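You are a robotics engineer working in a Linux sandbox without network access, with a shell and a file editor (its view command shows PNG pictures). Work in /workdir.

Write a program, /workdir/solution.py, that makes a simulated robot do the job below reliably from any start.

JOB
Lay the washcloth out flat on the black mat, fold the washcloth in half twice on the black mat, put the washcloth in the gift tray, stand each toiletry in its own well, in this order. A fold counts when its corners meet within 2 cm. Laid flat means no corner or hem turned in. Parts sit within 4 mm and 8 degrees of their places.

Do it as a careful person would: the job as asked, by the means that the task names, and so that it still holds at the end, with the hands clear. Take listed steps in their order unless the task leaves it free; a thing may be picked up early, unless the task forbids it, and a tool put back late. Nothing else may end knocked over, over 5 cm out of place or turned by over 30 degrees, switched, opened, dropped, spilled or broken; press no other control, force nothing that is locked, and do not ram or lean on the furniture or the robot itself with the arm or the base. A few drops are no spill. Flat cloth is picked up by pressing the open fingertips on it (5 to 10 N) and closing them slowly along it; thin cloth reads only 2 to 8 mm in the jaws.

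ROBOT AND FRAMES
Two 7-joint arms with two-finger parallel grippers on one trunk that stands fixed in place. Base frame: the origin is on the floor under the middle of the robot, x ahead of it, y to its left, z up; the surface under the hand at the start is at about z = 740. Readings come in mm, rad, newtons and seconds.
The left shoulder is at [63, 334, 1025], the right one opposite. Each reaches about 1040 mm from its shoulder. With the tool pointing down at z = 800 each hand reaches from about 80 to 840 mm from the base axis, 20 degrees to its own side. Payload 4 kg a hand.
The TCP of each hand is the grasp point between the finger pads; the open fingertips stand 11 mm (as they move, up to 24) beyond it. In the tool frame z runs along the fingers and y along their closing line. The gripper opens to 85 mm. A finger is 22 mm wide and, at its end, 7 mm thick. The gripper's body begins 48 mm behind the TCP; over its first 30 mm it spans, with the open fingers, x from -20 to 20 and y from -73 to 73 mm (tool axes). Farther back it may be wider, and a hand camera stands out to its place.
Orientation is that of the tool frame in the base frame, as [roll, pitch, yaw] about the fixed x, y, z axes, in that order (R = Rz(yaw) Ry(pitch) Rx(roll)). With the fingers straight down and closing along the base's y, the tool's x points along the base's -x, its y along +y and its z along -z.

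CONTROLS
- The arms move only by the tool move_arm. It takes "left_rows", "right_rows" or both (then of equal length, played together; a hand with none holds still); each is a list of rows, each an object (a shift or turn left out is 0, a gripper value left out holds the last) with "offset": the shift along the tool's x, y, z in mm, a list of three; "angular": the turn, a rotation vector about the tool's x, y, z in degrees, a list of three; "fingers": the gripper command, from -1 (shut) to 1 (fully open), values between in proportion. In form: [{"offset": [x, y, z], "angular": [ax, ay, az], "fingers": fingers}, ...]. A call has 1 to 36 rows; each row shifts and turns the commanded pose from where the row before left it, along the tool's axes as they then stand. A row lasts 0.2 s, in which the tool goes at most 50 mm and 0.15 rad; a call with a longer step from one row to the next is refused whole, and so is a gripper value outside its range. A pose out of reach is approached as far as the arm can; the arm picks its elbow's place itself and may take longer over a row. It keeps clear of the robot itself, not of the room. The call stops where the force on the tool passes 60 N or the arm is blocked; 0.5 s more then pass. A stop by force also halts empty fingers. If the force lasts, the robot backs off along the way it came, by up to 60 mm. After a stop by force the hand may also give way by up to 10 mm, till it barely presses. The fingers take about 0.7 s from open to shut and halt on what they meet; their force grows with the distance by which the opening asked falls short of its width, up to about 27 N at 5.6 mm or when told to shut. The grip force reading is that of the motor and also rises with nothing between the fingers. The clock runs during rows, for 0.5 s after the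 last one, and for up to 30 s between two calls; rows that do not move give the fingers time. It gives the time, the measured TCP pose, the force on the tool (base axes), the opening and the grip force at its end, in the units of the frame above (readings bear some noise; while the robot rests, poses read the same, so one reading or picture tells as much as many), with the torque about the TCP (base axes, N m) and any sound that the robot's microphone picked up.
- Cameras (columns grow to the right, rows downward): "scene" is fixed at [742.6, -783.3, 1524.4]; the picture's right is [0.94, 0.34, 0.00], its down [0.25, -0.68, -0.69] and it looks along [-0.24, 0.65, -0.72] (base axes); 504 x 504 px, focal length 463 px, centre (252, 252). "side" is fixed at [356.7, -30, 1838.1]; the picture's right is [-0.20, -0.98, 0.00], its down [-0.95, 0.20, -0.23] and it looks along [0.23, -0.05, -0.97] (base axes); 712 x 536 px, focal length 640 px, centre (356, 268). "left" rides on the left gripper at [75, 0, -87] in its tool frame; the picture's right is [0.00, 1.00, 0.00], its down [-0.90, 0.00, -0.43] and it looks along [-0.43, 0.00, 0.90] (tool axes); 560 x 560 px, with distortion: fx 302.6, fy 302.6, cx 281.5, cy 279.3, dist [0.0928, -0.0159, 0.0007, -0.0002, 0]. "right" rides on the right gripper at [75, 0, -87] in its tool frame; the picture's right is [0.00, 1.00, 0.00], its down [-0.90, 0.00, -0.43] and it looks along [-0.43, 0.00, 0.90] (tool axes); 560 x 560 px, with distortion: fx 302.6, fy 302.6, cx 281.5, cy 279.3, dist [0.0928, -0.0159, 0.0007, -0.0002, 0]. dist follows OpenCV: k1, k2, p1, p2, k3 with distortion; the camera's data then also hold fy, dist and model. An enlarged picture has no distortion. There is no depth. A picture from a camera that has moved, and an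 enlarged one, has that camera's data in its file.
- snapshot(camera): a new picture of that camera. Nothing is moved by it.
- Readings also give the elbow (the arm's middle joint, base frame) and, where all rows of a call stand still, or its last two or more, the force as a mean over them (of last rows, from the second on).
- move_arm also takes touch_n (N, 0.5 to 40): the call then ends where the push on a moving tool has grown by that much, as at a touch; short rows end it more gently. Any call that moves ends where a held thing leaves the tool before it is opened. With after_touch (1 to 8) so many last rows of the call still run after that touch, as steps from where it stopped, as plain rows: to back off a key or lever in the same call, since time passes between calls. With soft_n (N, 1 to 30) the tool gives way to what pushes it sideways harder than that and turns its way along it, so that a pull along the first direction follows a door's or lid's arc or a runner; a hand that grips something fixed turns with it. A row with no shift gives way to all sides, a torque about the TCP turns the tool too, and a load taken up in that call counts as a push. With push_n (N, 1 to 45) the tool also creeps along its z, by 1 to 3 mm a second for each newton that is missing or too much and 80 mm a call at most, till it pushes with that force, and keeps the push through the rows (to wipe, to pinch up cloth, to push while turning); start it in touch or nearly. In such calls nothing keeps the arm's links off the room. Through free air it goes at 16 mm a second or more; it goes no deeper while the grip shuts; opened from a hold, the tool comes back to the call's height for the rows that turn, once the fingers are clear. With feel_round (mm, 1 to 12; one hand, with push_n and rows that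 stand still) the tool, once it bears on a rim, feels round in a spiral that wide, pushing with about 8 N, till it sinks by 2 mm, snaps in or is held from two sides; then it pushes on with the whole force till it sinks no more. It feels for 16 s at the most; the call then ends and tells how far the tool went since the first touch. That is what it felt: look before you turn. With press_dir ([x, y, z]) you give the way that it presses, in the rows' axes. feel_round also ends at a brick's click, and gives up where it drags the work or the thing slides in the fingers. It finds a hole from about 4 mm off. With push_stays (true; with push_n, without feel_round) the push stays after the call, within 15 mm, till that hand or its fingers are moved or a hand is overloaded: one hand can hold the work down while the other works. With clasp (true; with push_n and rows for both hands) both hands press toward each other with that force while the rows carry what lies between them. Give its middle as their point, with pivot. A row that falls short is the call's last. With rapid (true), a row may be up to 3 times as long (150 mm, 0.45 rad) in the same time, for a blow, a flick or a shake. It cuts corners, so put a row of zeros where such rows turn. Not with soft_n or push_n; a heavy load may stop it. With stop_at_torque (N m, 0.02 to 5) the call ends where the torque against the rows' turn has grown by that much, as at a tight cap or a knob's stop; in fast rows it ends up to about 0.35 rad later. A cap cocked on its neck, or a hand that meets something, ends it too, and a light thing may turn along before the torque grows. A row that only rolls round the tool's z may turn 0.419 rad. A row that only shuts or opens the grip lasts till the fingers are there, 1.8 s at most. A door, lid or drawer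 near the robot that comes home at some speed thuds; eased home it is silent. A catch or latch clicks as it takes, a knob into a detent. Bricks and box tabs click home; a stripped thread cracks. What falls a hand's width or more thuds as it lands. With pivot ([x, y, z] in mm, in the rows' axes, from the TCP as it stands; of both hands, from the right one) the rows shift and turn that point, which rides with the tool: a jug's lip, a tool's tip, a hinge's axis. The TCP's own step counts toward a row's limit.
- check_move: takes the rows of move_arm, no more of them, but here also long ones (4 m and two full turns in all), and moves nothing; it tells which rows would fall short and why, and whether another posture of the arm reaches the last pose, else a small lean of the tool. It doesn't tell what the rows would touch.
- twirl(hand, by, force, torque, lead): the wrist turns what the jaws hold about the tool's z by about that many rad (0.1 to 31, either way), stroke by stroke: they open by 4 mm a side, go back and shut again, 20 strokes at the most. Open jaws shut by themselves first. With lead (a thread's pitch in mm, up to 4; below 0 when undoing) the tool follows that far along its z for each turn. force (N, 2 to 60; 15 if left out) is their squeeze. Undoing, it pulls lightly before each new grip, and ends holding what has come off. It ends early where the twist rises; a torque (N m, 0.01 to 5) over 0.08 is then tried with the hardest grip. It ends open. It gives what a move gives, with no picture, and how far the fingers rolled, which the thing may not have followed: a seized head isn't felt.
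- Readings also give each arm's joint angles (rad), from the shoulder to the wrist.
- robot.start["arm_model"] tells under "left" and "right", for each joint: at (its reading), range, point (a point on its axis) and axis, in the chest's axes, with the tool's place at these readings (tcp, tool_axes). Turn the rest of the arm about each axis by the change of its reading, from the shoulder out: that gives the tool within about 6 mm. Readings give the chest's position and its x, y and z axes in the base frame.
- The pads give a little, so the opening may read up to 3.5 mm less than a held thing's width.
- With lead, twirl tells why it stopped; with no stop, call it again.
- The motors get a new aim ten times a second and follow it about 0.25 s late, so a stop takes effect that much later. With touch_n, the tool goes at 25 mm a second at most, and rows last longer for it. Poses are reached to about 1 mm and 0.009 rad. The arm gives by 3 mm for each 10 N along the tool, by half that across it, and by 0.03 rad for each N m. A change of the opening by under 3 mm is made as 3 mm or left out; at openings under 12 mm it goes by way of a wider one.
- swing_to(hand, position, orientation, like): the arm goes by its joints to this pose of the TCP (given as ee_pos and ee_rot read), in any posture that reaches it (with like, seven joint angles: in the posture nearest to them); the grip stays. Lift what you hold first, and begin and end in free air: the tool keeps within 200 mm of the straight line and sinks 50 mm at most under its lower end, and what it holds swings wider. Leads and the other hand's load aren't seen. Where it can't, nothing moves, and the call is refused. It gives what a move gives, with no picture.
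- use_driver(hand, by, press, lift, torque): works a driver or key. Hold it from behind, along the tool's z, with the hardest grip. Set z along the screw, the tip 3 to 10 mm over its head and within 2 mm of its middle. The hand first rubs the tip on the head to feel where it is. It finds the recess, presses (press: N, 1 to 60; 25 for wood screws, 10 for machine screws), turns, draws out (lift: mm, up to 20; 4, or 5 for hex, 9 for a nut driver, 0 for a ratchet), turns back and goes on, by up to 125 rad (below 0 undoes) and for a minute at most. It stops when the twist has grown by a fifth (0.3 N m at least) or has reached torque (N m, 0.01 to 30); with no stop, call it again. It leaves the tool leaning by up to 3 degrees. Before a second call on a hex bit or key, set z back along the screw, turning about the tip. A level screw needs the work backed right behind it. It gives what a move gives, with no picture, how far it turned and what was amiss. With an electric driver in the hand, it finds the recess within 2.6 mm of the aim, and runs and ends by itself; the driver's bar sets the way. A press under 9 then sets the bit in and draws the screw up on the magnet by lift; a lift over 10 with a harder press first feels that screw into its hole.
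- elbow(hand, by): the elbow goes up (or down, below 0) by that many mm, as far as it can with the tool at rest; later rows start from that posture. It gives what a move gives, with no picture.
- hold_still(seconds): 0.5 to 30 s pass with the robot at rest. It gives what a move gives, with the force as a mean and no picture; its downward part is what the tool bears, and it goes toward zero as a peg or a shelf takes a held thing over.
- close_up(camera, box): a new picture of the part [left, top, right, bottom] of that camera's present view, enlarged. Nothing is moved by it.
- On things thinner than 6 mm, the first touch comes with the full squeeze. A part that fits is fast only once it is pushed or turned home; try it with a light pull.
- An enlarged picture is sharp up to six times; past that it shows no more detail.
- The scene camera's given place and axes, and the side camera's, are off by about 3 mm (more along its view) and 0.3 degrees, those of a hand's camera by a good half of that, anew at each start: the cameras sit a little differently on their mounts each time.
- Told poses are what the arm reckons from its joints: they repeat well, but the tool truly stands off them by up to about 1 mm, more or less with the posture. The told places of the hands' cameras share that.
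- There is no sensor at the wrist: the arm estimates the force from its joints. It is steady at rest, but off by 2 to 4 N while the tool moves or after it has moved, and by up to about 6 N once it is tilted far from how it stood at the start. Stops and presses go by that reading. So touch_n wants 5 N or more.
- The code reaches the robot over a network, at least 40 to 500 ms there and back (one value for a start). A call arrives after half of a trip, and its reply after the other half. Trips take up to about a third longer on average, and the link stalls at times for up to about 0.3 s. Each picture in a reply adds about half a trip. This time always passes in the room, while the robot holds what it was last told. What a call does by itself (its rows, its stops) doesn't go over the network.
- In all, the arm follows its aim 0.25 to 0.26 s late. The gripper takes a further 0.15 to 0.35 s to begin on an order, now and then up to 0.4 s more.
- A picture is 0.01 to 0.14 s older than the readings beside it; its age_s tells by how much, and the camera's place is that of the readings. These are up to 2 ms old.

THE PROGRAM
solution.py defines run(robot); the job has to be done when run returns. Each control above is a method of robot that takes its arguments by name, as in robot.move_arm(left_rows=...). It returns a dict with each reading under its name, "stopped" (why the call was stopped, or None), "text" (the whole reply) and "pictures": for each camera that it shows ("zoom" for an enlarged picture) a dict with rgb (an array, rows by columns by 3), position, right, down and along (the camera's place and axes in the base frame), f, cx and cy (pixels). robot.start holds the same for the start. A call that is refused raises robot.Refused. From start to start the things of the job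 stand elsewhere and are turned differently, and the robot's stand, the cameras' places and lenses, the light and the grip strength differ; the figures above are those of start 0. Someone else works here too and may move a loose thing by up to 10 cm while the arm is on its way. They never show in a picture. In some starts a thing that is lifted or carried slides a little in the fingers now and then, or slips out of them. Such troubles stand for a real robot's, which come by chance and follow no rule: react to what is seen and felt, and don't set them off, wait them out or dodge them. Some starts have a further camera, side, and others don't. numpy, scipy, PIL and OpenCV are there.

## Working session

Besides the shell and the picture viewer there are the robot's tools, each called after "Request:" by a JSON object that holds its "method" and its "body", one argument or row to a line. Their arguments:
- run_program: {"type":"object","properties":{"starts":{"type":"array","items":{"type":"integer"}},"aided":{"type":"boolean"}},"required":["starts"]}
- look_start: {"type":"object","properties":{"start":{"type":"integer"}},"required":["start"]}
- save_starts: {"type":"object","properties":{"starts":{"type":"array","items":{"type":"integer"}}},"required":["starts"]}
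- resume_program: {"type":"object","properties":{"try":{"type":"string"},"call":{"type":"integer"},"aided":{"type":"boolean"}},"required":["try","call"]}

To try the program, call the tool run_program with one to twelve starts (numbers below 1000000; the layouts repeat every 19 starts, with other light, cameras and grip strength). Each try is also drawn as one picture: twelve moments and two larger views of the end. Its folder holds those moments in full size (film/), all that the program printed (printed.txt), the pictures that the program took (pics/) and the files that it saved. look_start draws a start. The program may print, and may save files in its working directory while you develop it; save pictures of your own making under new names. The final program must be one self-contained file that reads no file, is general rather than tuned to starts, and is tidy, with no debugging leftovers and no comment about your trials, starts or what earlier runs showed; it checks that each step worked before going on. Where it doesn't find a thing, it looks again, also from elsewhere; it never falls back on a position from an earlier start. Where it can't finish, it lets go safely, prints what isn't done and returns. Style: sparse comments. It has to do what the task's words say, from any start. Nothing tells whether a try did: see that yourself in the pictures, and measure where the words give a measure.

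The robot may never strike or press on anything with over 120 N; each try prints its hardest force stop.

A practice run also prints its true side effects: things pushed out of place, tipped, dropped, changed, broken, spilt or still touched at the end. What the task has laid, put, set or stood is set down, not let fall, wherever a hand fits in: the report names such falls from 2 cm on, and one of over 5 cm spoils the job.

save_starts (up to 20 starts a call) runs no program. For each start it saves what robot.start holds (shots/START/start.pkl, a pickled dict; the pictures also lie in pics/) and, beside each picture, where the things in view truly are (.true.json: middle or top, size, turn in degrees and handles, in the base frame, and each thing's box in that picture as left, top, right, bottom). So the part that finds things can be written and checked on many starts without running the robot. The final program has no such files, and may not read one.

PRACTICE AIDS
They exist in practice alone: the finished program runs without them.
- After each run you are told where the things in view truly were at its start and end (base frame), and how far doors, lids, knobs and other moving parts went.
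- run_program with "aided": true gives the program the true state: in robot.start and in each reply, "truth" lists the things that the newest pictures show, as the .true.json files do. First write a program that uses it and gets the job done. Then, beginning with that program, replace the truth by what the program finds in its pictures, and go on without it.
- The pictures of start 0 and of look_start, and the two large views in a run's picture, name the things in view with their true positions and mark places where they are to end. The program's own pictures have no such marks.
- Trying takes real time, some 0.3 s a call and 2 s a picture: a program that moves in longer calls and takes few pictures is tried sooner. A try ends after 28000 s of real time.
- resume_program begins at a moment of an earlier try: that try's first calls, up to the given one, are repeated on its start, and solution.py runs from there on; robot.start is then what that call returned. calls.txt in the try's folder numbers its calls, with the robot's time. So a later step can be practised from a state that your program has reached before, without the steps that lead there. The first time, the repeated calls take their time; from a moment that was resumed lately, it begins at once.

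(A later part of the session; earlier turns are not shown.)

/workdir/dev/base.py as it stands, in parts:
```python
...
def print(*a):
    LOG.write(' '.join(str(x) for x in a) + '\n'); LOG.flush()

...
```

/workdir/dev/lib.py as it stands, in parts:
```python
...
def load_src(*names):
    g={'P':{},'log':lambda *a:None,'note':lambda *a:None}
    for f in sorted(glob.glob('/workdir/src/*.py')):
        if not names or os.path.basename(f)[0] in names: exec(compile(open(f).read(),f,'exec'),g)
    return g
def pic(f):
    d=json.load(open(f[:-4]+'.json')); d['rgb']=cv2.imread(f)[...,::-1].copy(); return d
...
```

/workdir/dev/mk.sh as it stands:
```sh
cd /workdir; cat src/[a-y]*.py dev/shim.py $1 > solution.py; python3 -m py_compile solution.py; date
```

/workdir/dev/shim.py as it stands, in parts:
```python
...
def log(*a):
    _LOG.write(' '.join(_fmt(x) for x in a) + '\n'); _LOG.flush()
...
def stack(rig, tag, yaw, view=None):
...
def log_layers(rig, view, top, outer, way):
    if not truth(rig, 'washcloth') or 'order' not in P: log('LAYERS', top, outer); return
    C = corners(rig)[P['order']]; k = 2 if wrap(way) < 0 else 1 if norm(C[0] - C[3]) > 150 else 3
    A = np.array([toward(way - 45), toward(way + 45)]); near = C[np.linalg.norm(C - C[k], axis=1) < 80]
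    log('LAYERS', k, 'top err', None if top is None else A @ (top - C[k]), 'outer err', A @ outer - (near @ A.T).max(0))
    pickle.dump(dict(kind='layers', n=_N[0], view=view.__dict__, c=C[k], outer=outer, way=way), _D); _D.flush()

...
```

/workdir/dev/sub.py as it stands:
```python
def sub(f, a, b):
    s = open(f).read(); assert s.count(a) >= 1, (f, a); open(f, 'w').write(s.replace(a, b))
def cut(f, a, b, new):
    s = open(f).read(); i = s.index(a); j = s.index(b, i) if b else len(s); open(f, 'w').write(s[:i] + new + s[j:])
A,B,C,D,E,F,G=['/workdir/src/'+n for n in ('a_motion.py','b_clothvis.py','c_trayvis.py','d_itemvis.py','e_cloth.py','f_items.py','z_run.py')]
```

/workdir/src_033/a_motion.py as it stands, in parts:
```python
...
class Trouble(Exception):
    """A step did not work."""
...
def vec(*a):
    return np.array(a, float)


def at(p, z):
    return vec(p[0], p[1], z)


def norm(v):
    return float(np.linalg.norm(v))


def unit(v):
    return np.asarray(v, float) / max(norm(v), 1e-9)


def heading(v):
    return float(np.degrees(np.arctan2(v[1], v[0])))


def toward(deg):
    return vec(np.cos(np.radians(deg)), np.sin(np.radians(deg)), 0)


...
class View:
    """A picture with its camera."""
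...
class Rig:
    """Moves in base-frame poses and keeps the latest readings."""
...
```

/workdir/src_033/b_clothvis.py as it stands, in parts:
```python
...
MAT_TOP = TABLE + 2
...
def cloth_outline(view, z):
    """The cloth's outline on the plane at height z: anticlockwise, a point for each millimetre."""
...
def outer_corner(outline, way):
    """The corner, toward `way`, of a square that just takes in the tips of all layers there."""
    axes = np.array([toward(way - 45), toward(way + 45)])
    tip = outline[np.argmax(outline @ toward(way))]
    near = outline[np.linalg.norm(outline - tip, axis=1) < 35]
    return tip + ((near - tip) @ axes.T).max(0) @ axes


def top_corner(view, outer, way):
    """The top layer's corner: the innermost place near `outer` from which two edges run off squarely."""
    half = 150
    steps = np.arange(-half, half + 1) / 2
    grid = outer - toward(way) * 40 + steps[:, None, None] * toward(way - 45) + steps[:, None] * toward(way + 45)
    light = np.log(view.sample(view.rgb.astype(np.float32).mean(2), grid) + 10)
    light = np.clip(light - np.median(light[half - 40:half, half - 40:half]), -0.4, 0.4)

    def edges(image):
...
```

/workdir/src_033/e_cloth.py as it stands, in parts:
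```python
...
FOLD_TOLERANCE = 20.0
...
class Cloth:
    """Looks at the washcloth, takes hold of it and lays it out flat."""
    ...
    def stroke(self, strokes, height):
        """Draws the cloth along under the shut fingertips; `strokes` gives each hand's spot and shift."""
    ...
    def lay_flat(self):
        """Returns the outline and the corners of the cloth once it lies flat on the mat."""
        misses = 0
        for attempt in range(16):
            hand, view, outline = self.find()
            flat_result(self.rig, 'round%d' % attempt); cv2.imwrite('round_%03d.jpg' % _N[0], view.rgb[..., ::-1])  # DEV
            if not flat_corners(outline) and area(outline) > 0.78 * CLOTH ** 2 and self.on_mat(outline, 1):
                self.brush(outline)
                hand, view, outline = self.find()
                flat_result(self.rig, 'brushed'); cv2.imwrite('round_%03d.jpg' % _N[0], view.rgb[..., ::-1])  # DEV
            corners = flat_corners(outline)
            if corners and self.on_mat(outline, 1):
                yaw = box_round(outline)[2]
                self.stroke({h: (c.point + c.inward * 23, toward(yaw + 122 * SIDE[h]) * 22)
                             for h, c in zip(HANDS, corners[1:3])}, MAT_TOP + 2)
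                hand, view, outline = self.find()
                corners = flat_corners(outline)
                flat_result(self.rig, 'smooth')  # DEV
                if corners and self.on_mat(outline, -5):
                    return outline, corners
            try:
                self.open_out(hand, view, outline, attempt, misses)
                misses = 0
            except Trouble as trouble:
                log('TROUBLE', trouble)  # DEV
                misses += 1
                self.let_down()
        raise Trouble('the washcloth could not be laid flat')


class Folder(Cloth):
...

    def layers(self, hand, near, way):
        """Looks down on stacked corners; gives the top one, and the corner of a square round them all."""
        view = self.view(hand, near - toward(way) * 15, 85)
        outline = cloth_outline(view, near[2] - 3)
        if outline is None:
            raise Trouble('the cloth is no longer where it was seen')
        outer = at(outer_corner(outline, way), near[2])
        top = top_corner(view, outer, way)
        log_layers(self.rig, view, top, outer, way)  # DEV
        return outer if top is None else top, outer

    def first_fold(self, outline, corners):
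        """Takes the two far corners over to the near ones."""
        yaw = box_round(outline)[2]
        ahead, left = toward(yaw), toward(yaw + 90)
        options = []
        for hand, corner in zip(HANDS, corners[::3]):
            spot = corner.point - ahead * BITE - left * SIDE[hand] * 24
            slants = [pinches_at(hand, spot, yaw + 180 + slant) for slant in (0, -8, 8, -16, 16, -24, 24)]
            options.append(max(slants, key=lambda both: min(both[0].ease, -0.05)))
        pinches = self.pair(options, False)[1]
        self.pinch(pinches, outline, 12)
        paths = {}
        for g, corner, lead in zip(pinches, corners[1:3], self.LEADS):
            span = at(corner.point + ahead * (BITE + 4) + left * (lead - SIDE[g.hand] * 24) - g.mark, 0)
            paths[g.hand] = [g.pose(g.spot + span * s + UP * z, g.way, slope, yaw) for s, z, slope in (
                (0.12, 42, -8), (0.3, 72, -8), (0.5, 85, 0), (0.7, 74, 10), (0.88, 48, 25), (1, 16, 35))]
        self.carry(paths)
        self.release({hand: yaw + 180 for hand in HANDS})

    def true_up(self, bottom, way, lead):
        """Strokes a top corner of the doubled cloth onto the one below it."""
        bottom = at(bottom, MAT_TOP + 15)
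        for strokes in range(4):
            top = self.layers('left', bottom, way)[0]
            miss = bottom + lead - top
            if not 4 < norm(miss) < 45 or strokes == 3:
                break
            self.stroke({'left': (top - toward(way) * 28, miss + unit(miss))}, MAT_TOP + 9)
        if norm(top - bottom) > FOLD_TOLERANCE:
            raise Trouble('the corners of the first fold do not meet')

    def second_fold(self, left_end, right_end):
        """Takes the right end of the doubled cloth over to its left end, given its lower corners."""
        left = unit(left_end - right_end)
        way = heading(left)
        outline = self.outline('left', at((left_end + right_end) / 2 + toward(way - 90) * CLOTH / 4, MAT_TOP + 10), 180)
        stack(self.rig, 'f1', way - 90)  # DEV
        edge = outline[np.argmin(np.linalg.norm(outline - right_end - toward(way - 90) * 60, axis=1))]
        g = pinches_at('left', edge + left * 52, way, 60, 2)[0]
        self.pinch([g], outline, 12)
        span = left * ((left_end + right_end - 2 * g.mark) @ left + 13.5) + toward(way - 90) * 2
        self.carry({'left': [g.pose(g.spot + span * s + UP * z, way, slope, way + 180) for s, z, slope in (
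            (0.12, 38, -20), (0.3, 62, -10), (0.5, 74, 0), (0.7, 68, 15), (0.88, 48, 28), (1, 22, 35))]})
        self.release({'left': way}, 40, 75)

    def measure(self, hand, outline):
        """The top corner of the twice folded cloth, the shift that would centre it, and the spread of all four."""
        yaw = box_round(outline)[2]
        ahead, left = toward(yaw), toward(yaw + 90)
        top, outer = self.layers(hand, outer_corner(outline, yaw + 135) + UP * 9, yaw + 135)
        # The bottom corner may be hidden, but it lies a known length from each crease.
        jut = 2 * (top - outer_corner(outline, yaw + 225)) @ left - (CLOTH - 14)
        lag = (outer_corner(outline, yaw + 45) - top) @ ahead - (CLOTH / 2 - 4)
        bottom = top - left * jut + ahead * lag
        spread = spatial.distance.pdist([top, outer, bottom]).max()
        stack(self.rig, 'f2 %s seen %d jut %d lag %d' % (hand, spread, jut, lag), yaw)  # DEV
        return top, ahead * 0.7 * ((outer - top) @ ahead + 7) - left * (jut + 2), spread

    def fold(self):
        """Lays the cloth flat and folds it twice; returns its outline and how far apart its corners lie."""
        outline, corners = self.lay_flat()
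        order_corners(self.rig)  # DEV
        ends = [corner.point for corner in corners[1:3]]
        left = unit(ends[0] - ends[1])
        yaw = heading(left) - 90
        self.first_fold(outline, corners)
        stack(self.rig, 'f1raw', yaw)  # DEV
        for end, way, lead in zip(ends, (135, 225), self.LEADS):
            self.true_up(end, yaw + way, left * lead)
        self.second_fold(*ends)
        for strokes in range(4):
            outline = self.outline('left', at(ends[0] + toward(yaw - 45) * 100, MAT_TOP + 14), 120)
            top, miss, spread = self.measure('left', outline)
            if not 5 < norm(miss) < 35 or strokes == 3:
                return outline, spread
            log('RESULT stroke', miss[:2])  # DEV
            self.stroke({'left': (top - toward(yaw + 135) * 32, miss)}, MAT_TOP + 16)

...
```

View /workdir/dev/v.png

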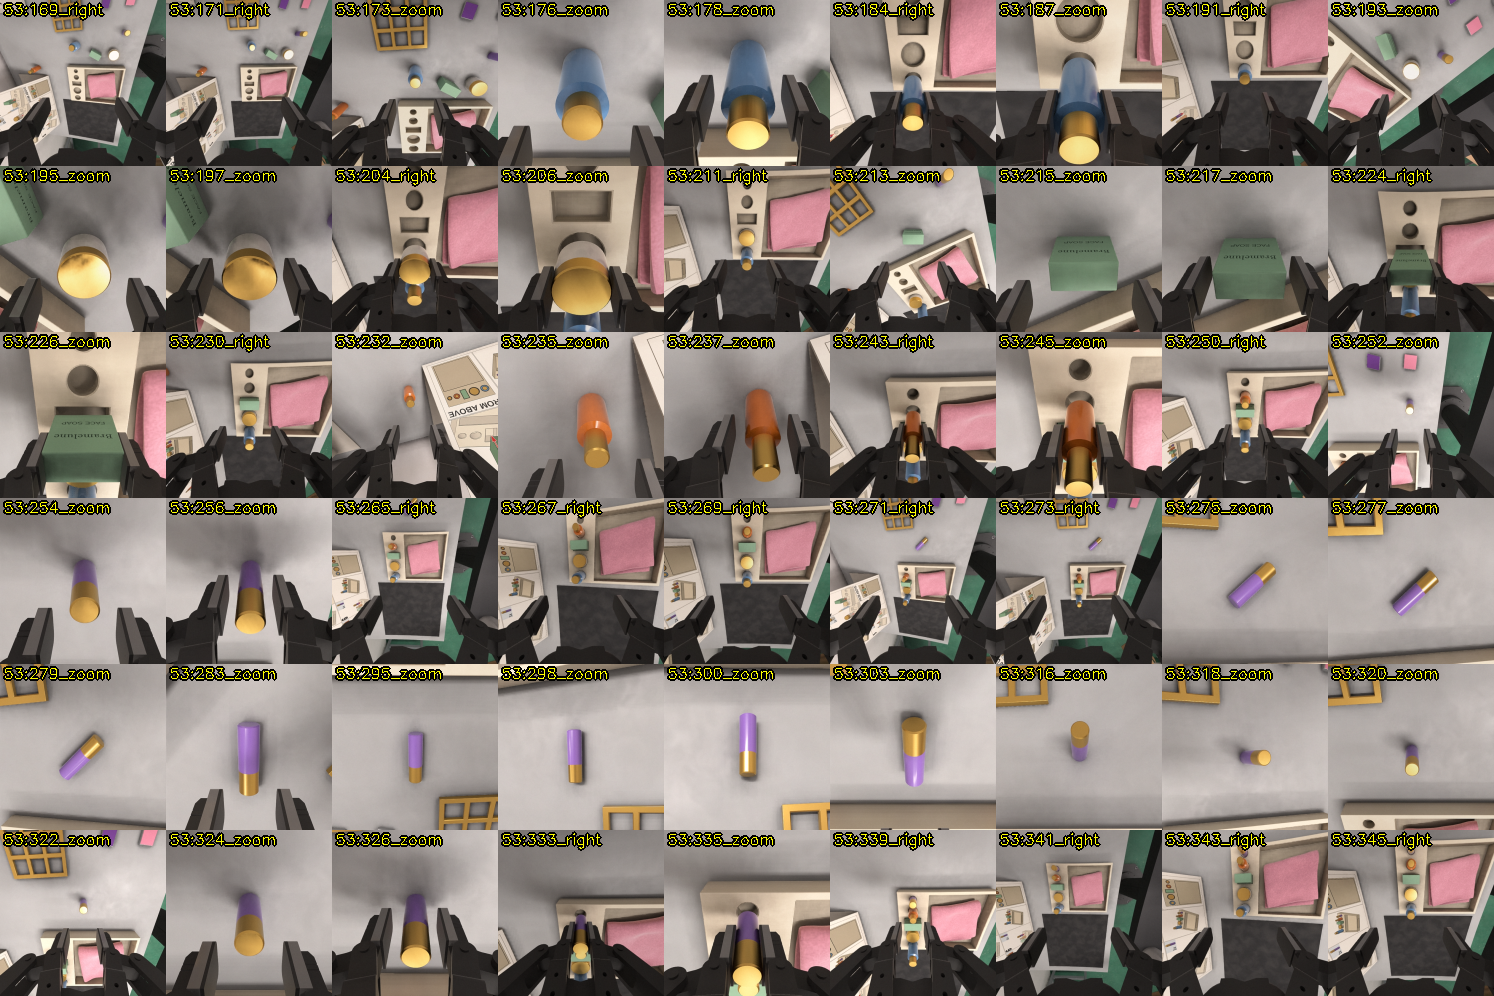

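```bash
cd /workdir/dev && python3 - <<'EOF'
from sub import *
cut(E,'    def layers(self','    def first_fold','''    def layers(self, hand, near, way):
        """Looks down on stacked corners; gives the top one, the corner of a square round them all, and the outline."""
        view = self.view(hand, near - toward(way) * 15, 85)
        outline = cloth_outline(view, near[2] - 3)
        if outline is None:
            raise Trouble('the cloth is no longer where it was seen')
        outer = at(outer_corner(outline, way), near[2])
        top = top_corner(view, outer, way)
        log_layers(self.rig, view, top, outer, way)  # DEV
        return outer if top is None else top, outer, outline

''')
cut(E,'    def true_up(self','    def second_fold','''    def true_up(self, bottom, ahead, way, lead):
        """Strokes a top corner of the doubled cloth onto the one below it."""
        bottom = at(bottom, MAT_TOP + 15)
        for strokes in range(4):
            top, outer, outline = self.layers('left', bottom, way)
            if (bottom - outer) @ ahead > 8:
                top = at(jutting_tip(outline, outer, toward(way) - ahead * 1.5), bottom[2])
            miss = bottom + lead - top
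            stack(self.rig, 'f1up %d %d' % tuple(miss[:2]), heading(ahead))  # DEV
            if not 4 < norm(miss) < 45 or strokes == 3:
                break
            # Pushing would raise a ruck, so a corner that went too far is pulled back from near the crease.
            spot = top - toward(way) * 28 + ahead * 65 * (miss @ ahead > 6)
            self.stroke({'left': (spot, miss + unit(miss))}, MAT_TOP + 9)
        if norm(top - bottom) > FOLD_TOLERANCE:
            raise Trouble('the corners of the first fold do not meet')

''')
sub(E,'self.true_up(end, yaw + way, left * lead)','self.true_up(end, toward(yaw), yaw + way, left * lead)')
sub(E,'top, outer = self.layers(hand,','top, outer, _ = self.layers(hand,')
sub(E,'for attempt in range(16):','for attempt in range(24):')
sub(B,'def top_corner(','''def jutting_tip(outline, outer, direction):
    """The point of the outline near `outer` that lies farthest in this direction."""
    beyond = np.maximum(np.linalg.norm(outline - outer, axis=1) - 30, 0)
    return outline[np.argmax(outline @ unit(direction) - beyond)]


def top_corner(''')
EOF
cat > t_top4.py <<'EOF'
from lib import *
g=load_src(); globals().update(g)
for s,ns in ((58,(77,85,92,99,240,246,259)),(64,(107,114,121,128))):
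    for n in ns:
        v=View(pic('/workdir/runs/033_start%d/pics/%03d_zoom.png'%(s,n)))
        o=cloth_outline(v,754); outer=at(outer_corner(o,225),757)
        print(s,n,np.round(outer[:2]),np.round(jutting_tip(o,outer,toward(225)-toward(0)*1.5)[:2]))
EOF
python3 t_top4.py
python3 - <<'EOF'
s=open('/workdir/dev/e27.py').read()
s+='''
_carry = Cloth.carry
def carry(self, paths, step=15.0):
    import sys
    if sys._getframe(1).f_code.co_name == 'first_fold' and 'over' not in _DROP:
        _DROP['over'] = 1
        rng = np.random.default_rng(int(self.rig.state['t'] * 10))
        for h in paths:
            d = rng.uniform(8, 28); log('RESULT OVER', h, d)
            paths[h] = [(p - vec(d, 0, 0) * s, R) for (p, R), s in zip(paths[h], (0.12, 0.3, 0.5, 0.7, 0.88, 1))]
    return _carry(self, paths, step)
Cloth.carry = carry
_call = Rig.call
def call(self, name, **a):
    if self.state['t'] > 1150: raise RuntimeError('time cap')
    return _call(self, name, **a)
Rig.call = call
'''
open('/workdir/dev/e28.py','w').write(s)
EOF
sh mk.sh dev/e28.py
```

```text
58 77 [450.  26.] [451.  37.]
58 85 [448.  26.] [449.  39.]
58 92 [447.  27.] [448.  39.]
58 99 [445.  33.] [446.  42.]
58 240 [477.  27.] [477.  39.]
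58 246 [478.  27.] [480.  37.]
58 259 [479.  27.] [480.  38.]
64 107 [315.  93.] [315. 107.]
64 114 [319.  93.] [320. 104.]
64 121 [325.  93.] [325. 105.]
64 128 [302.  94.] [302. 112.]
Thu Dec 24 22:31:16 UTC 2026
```

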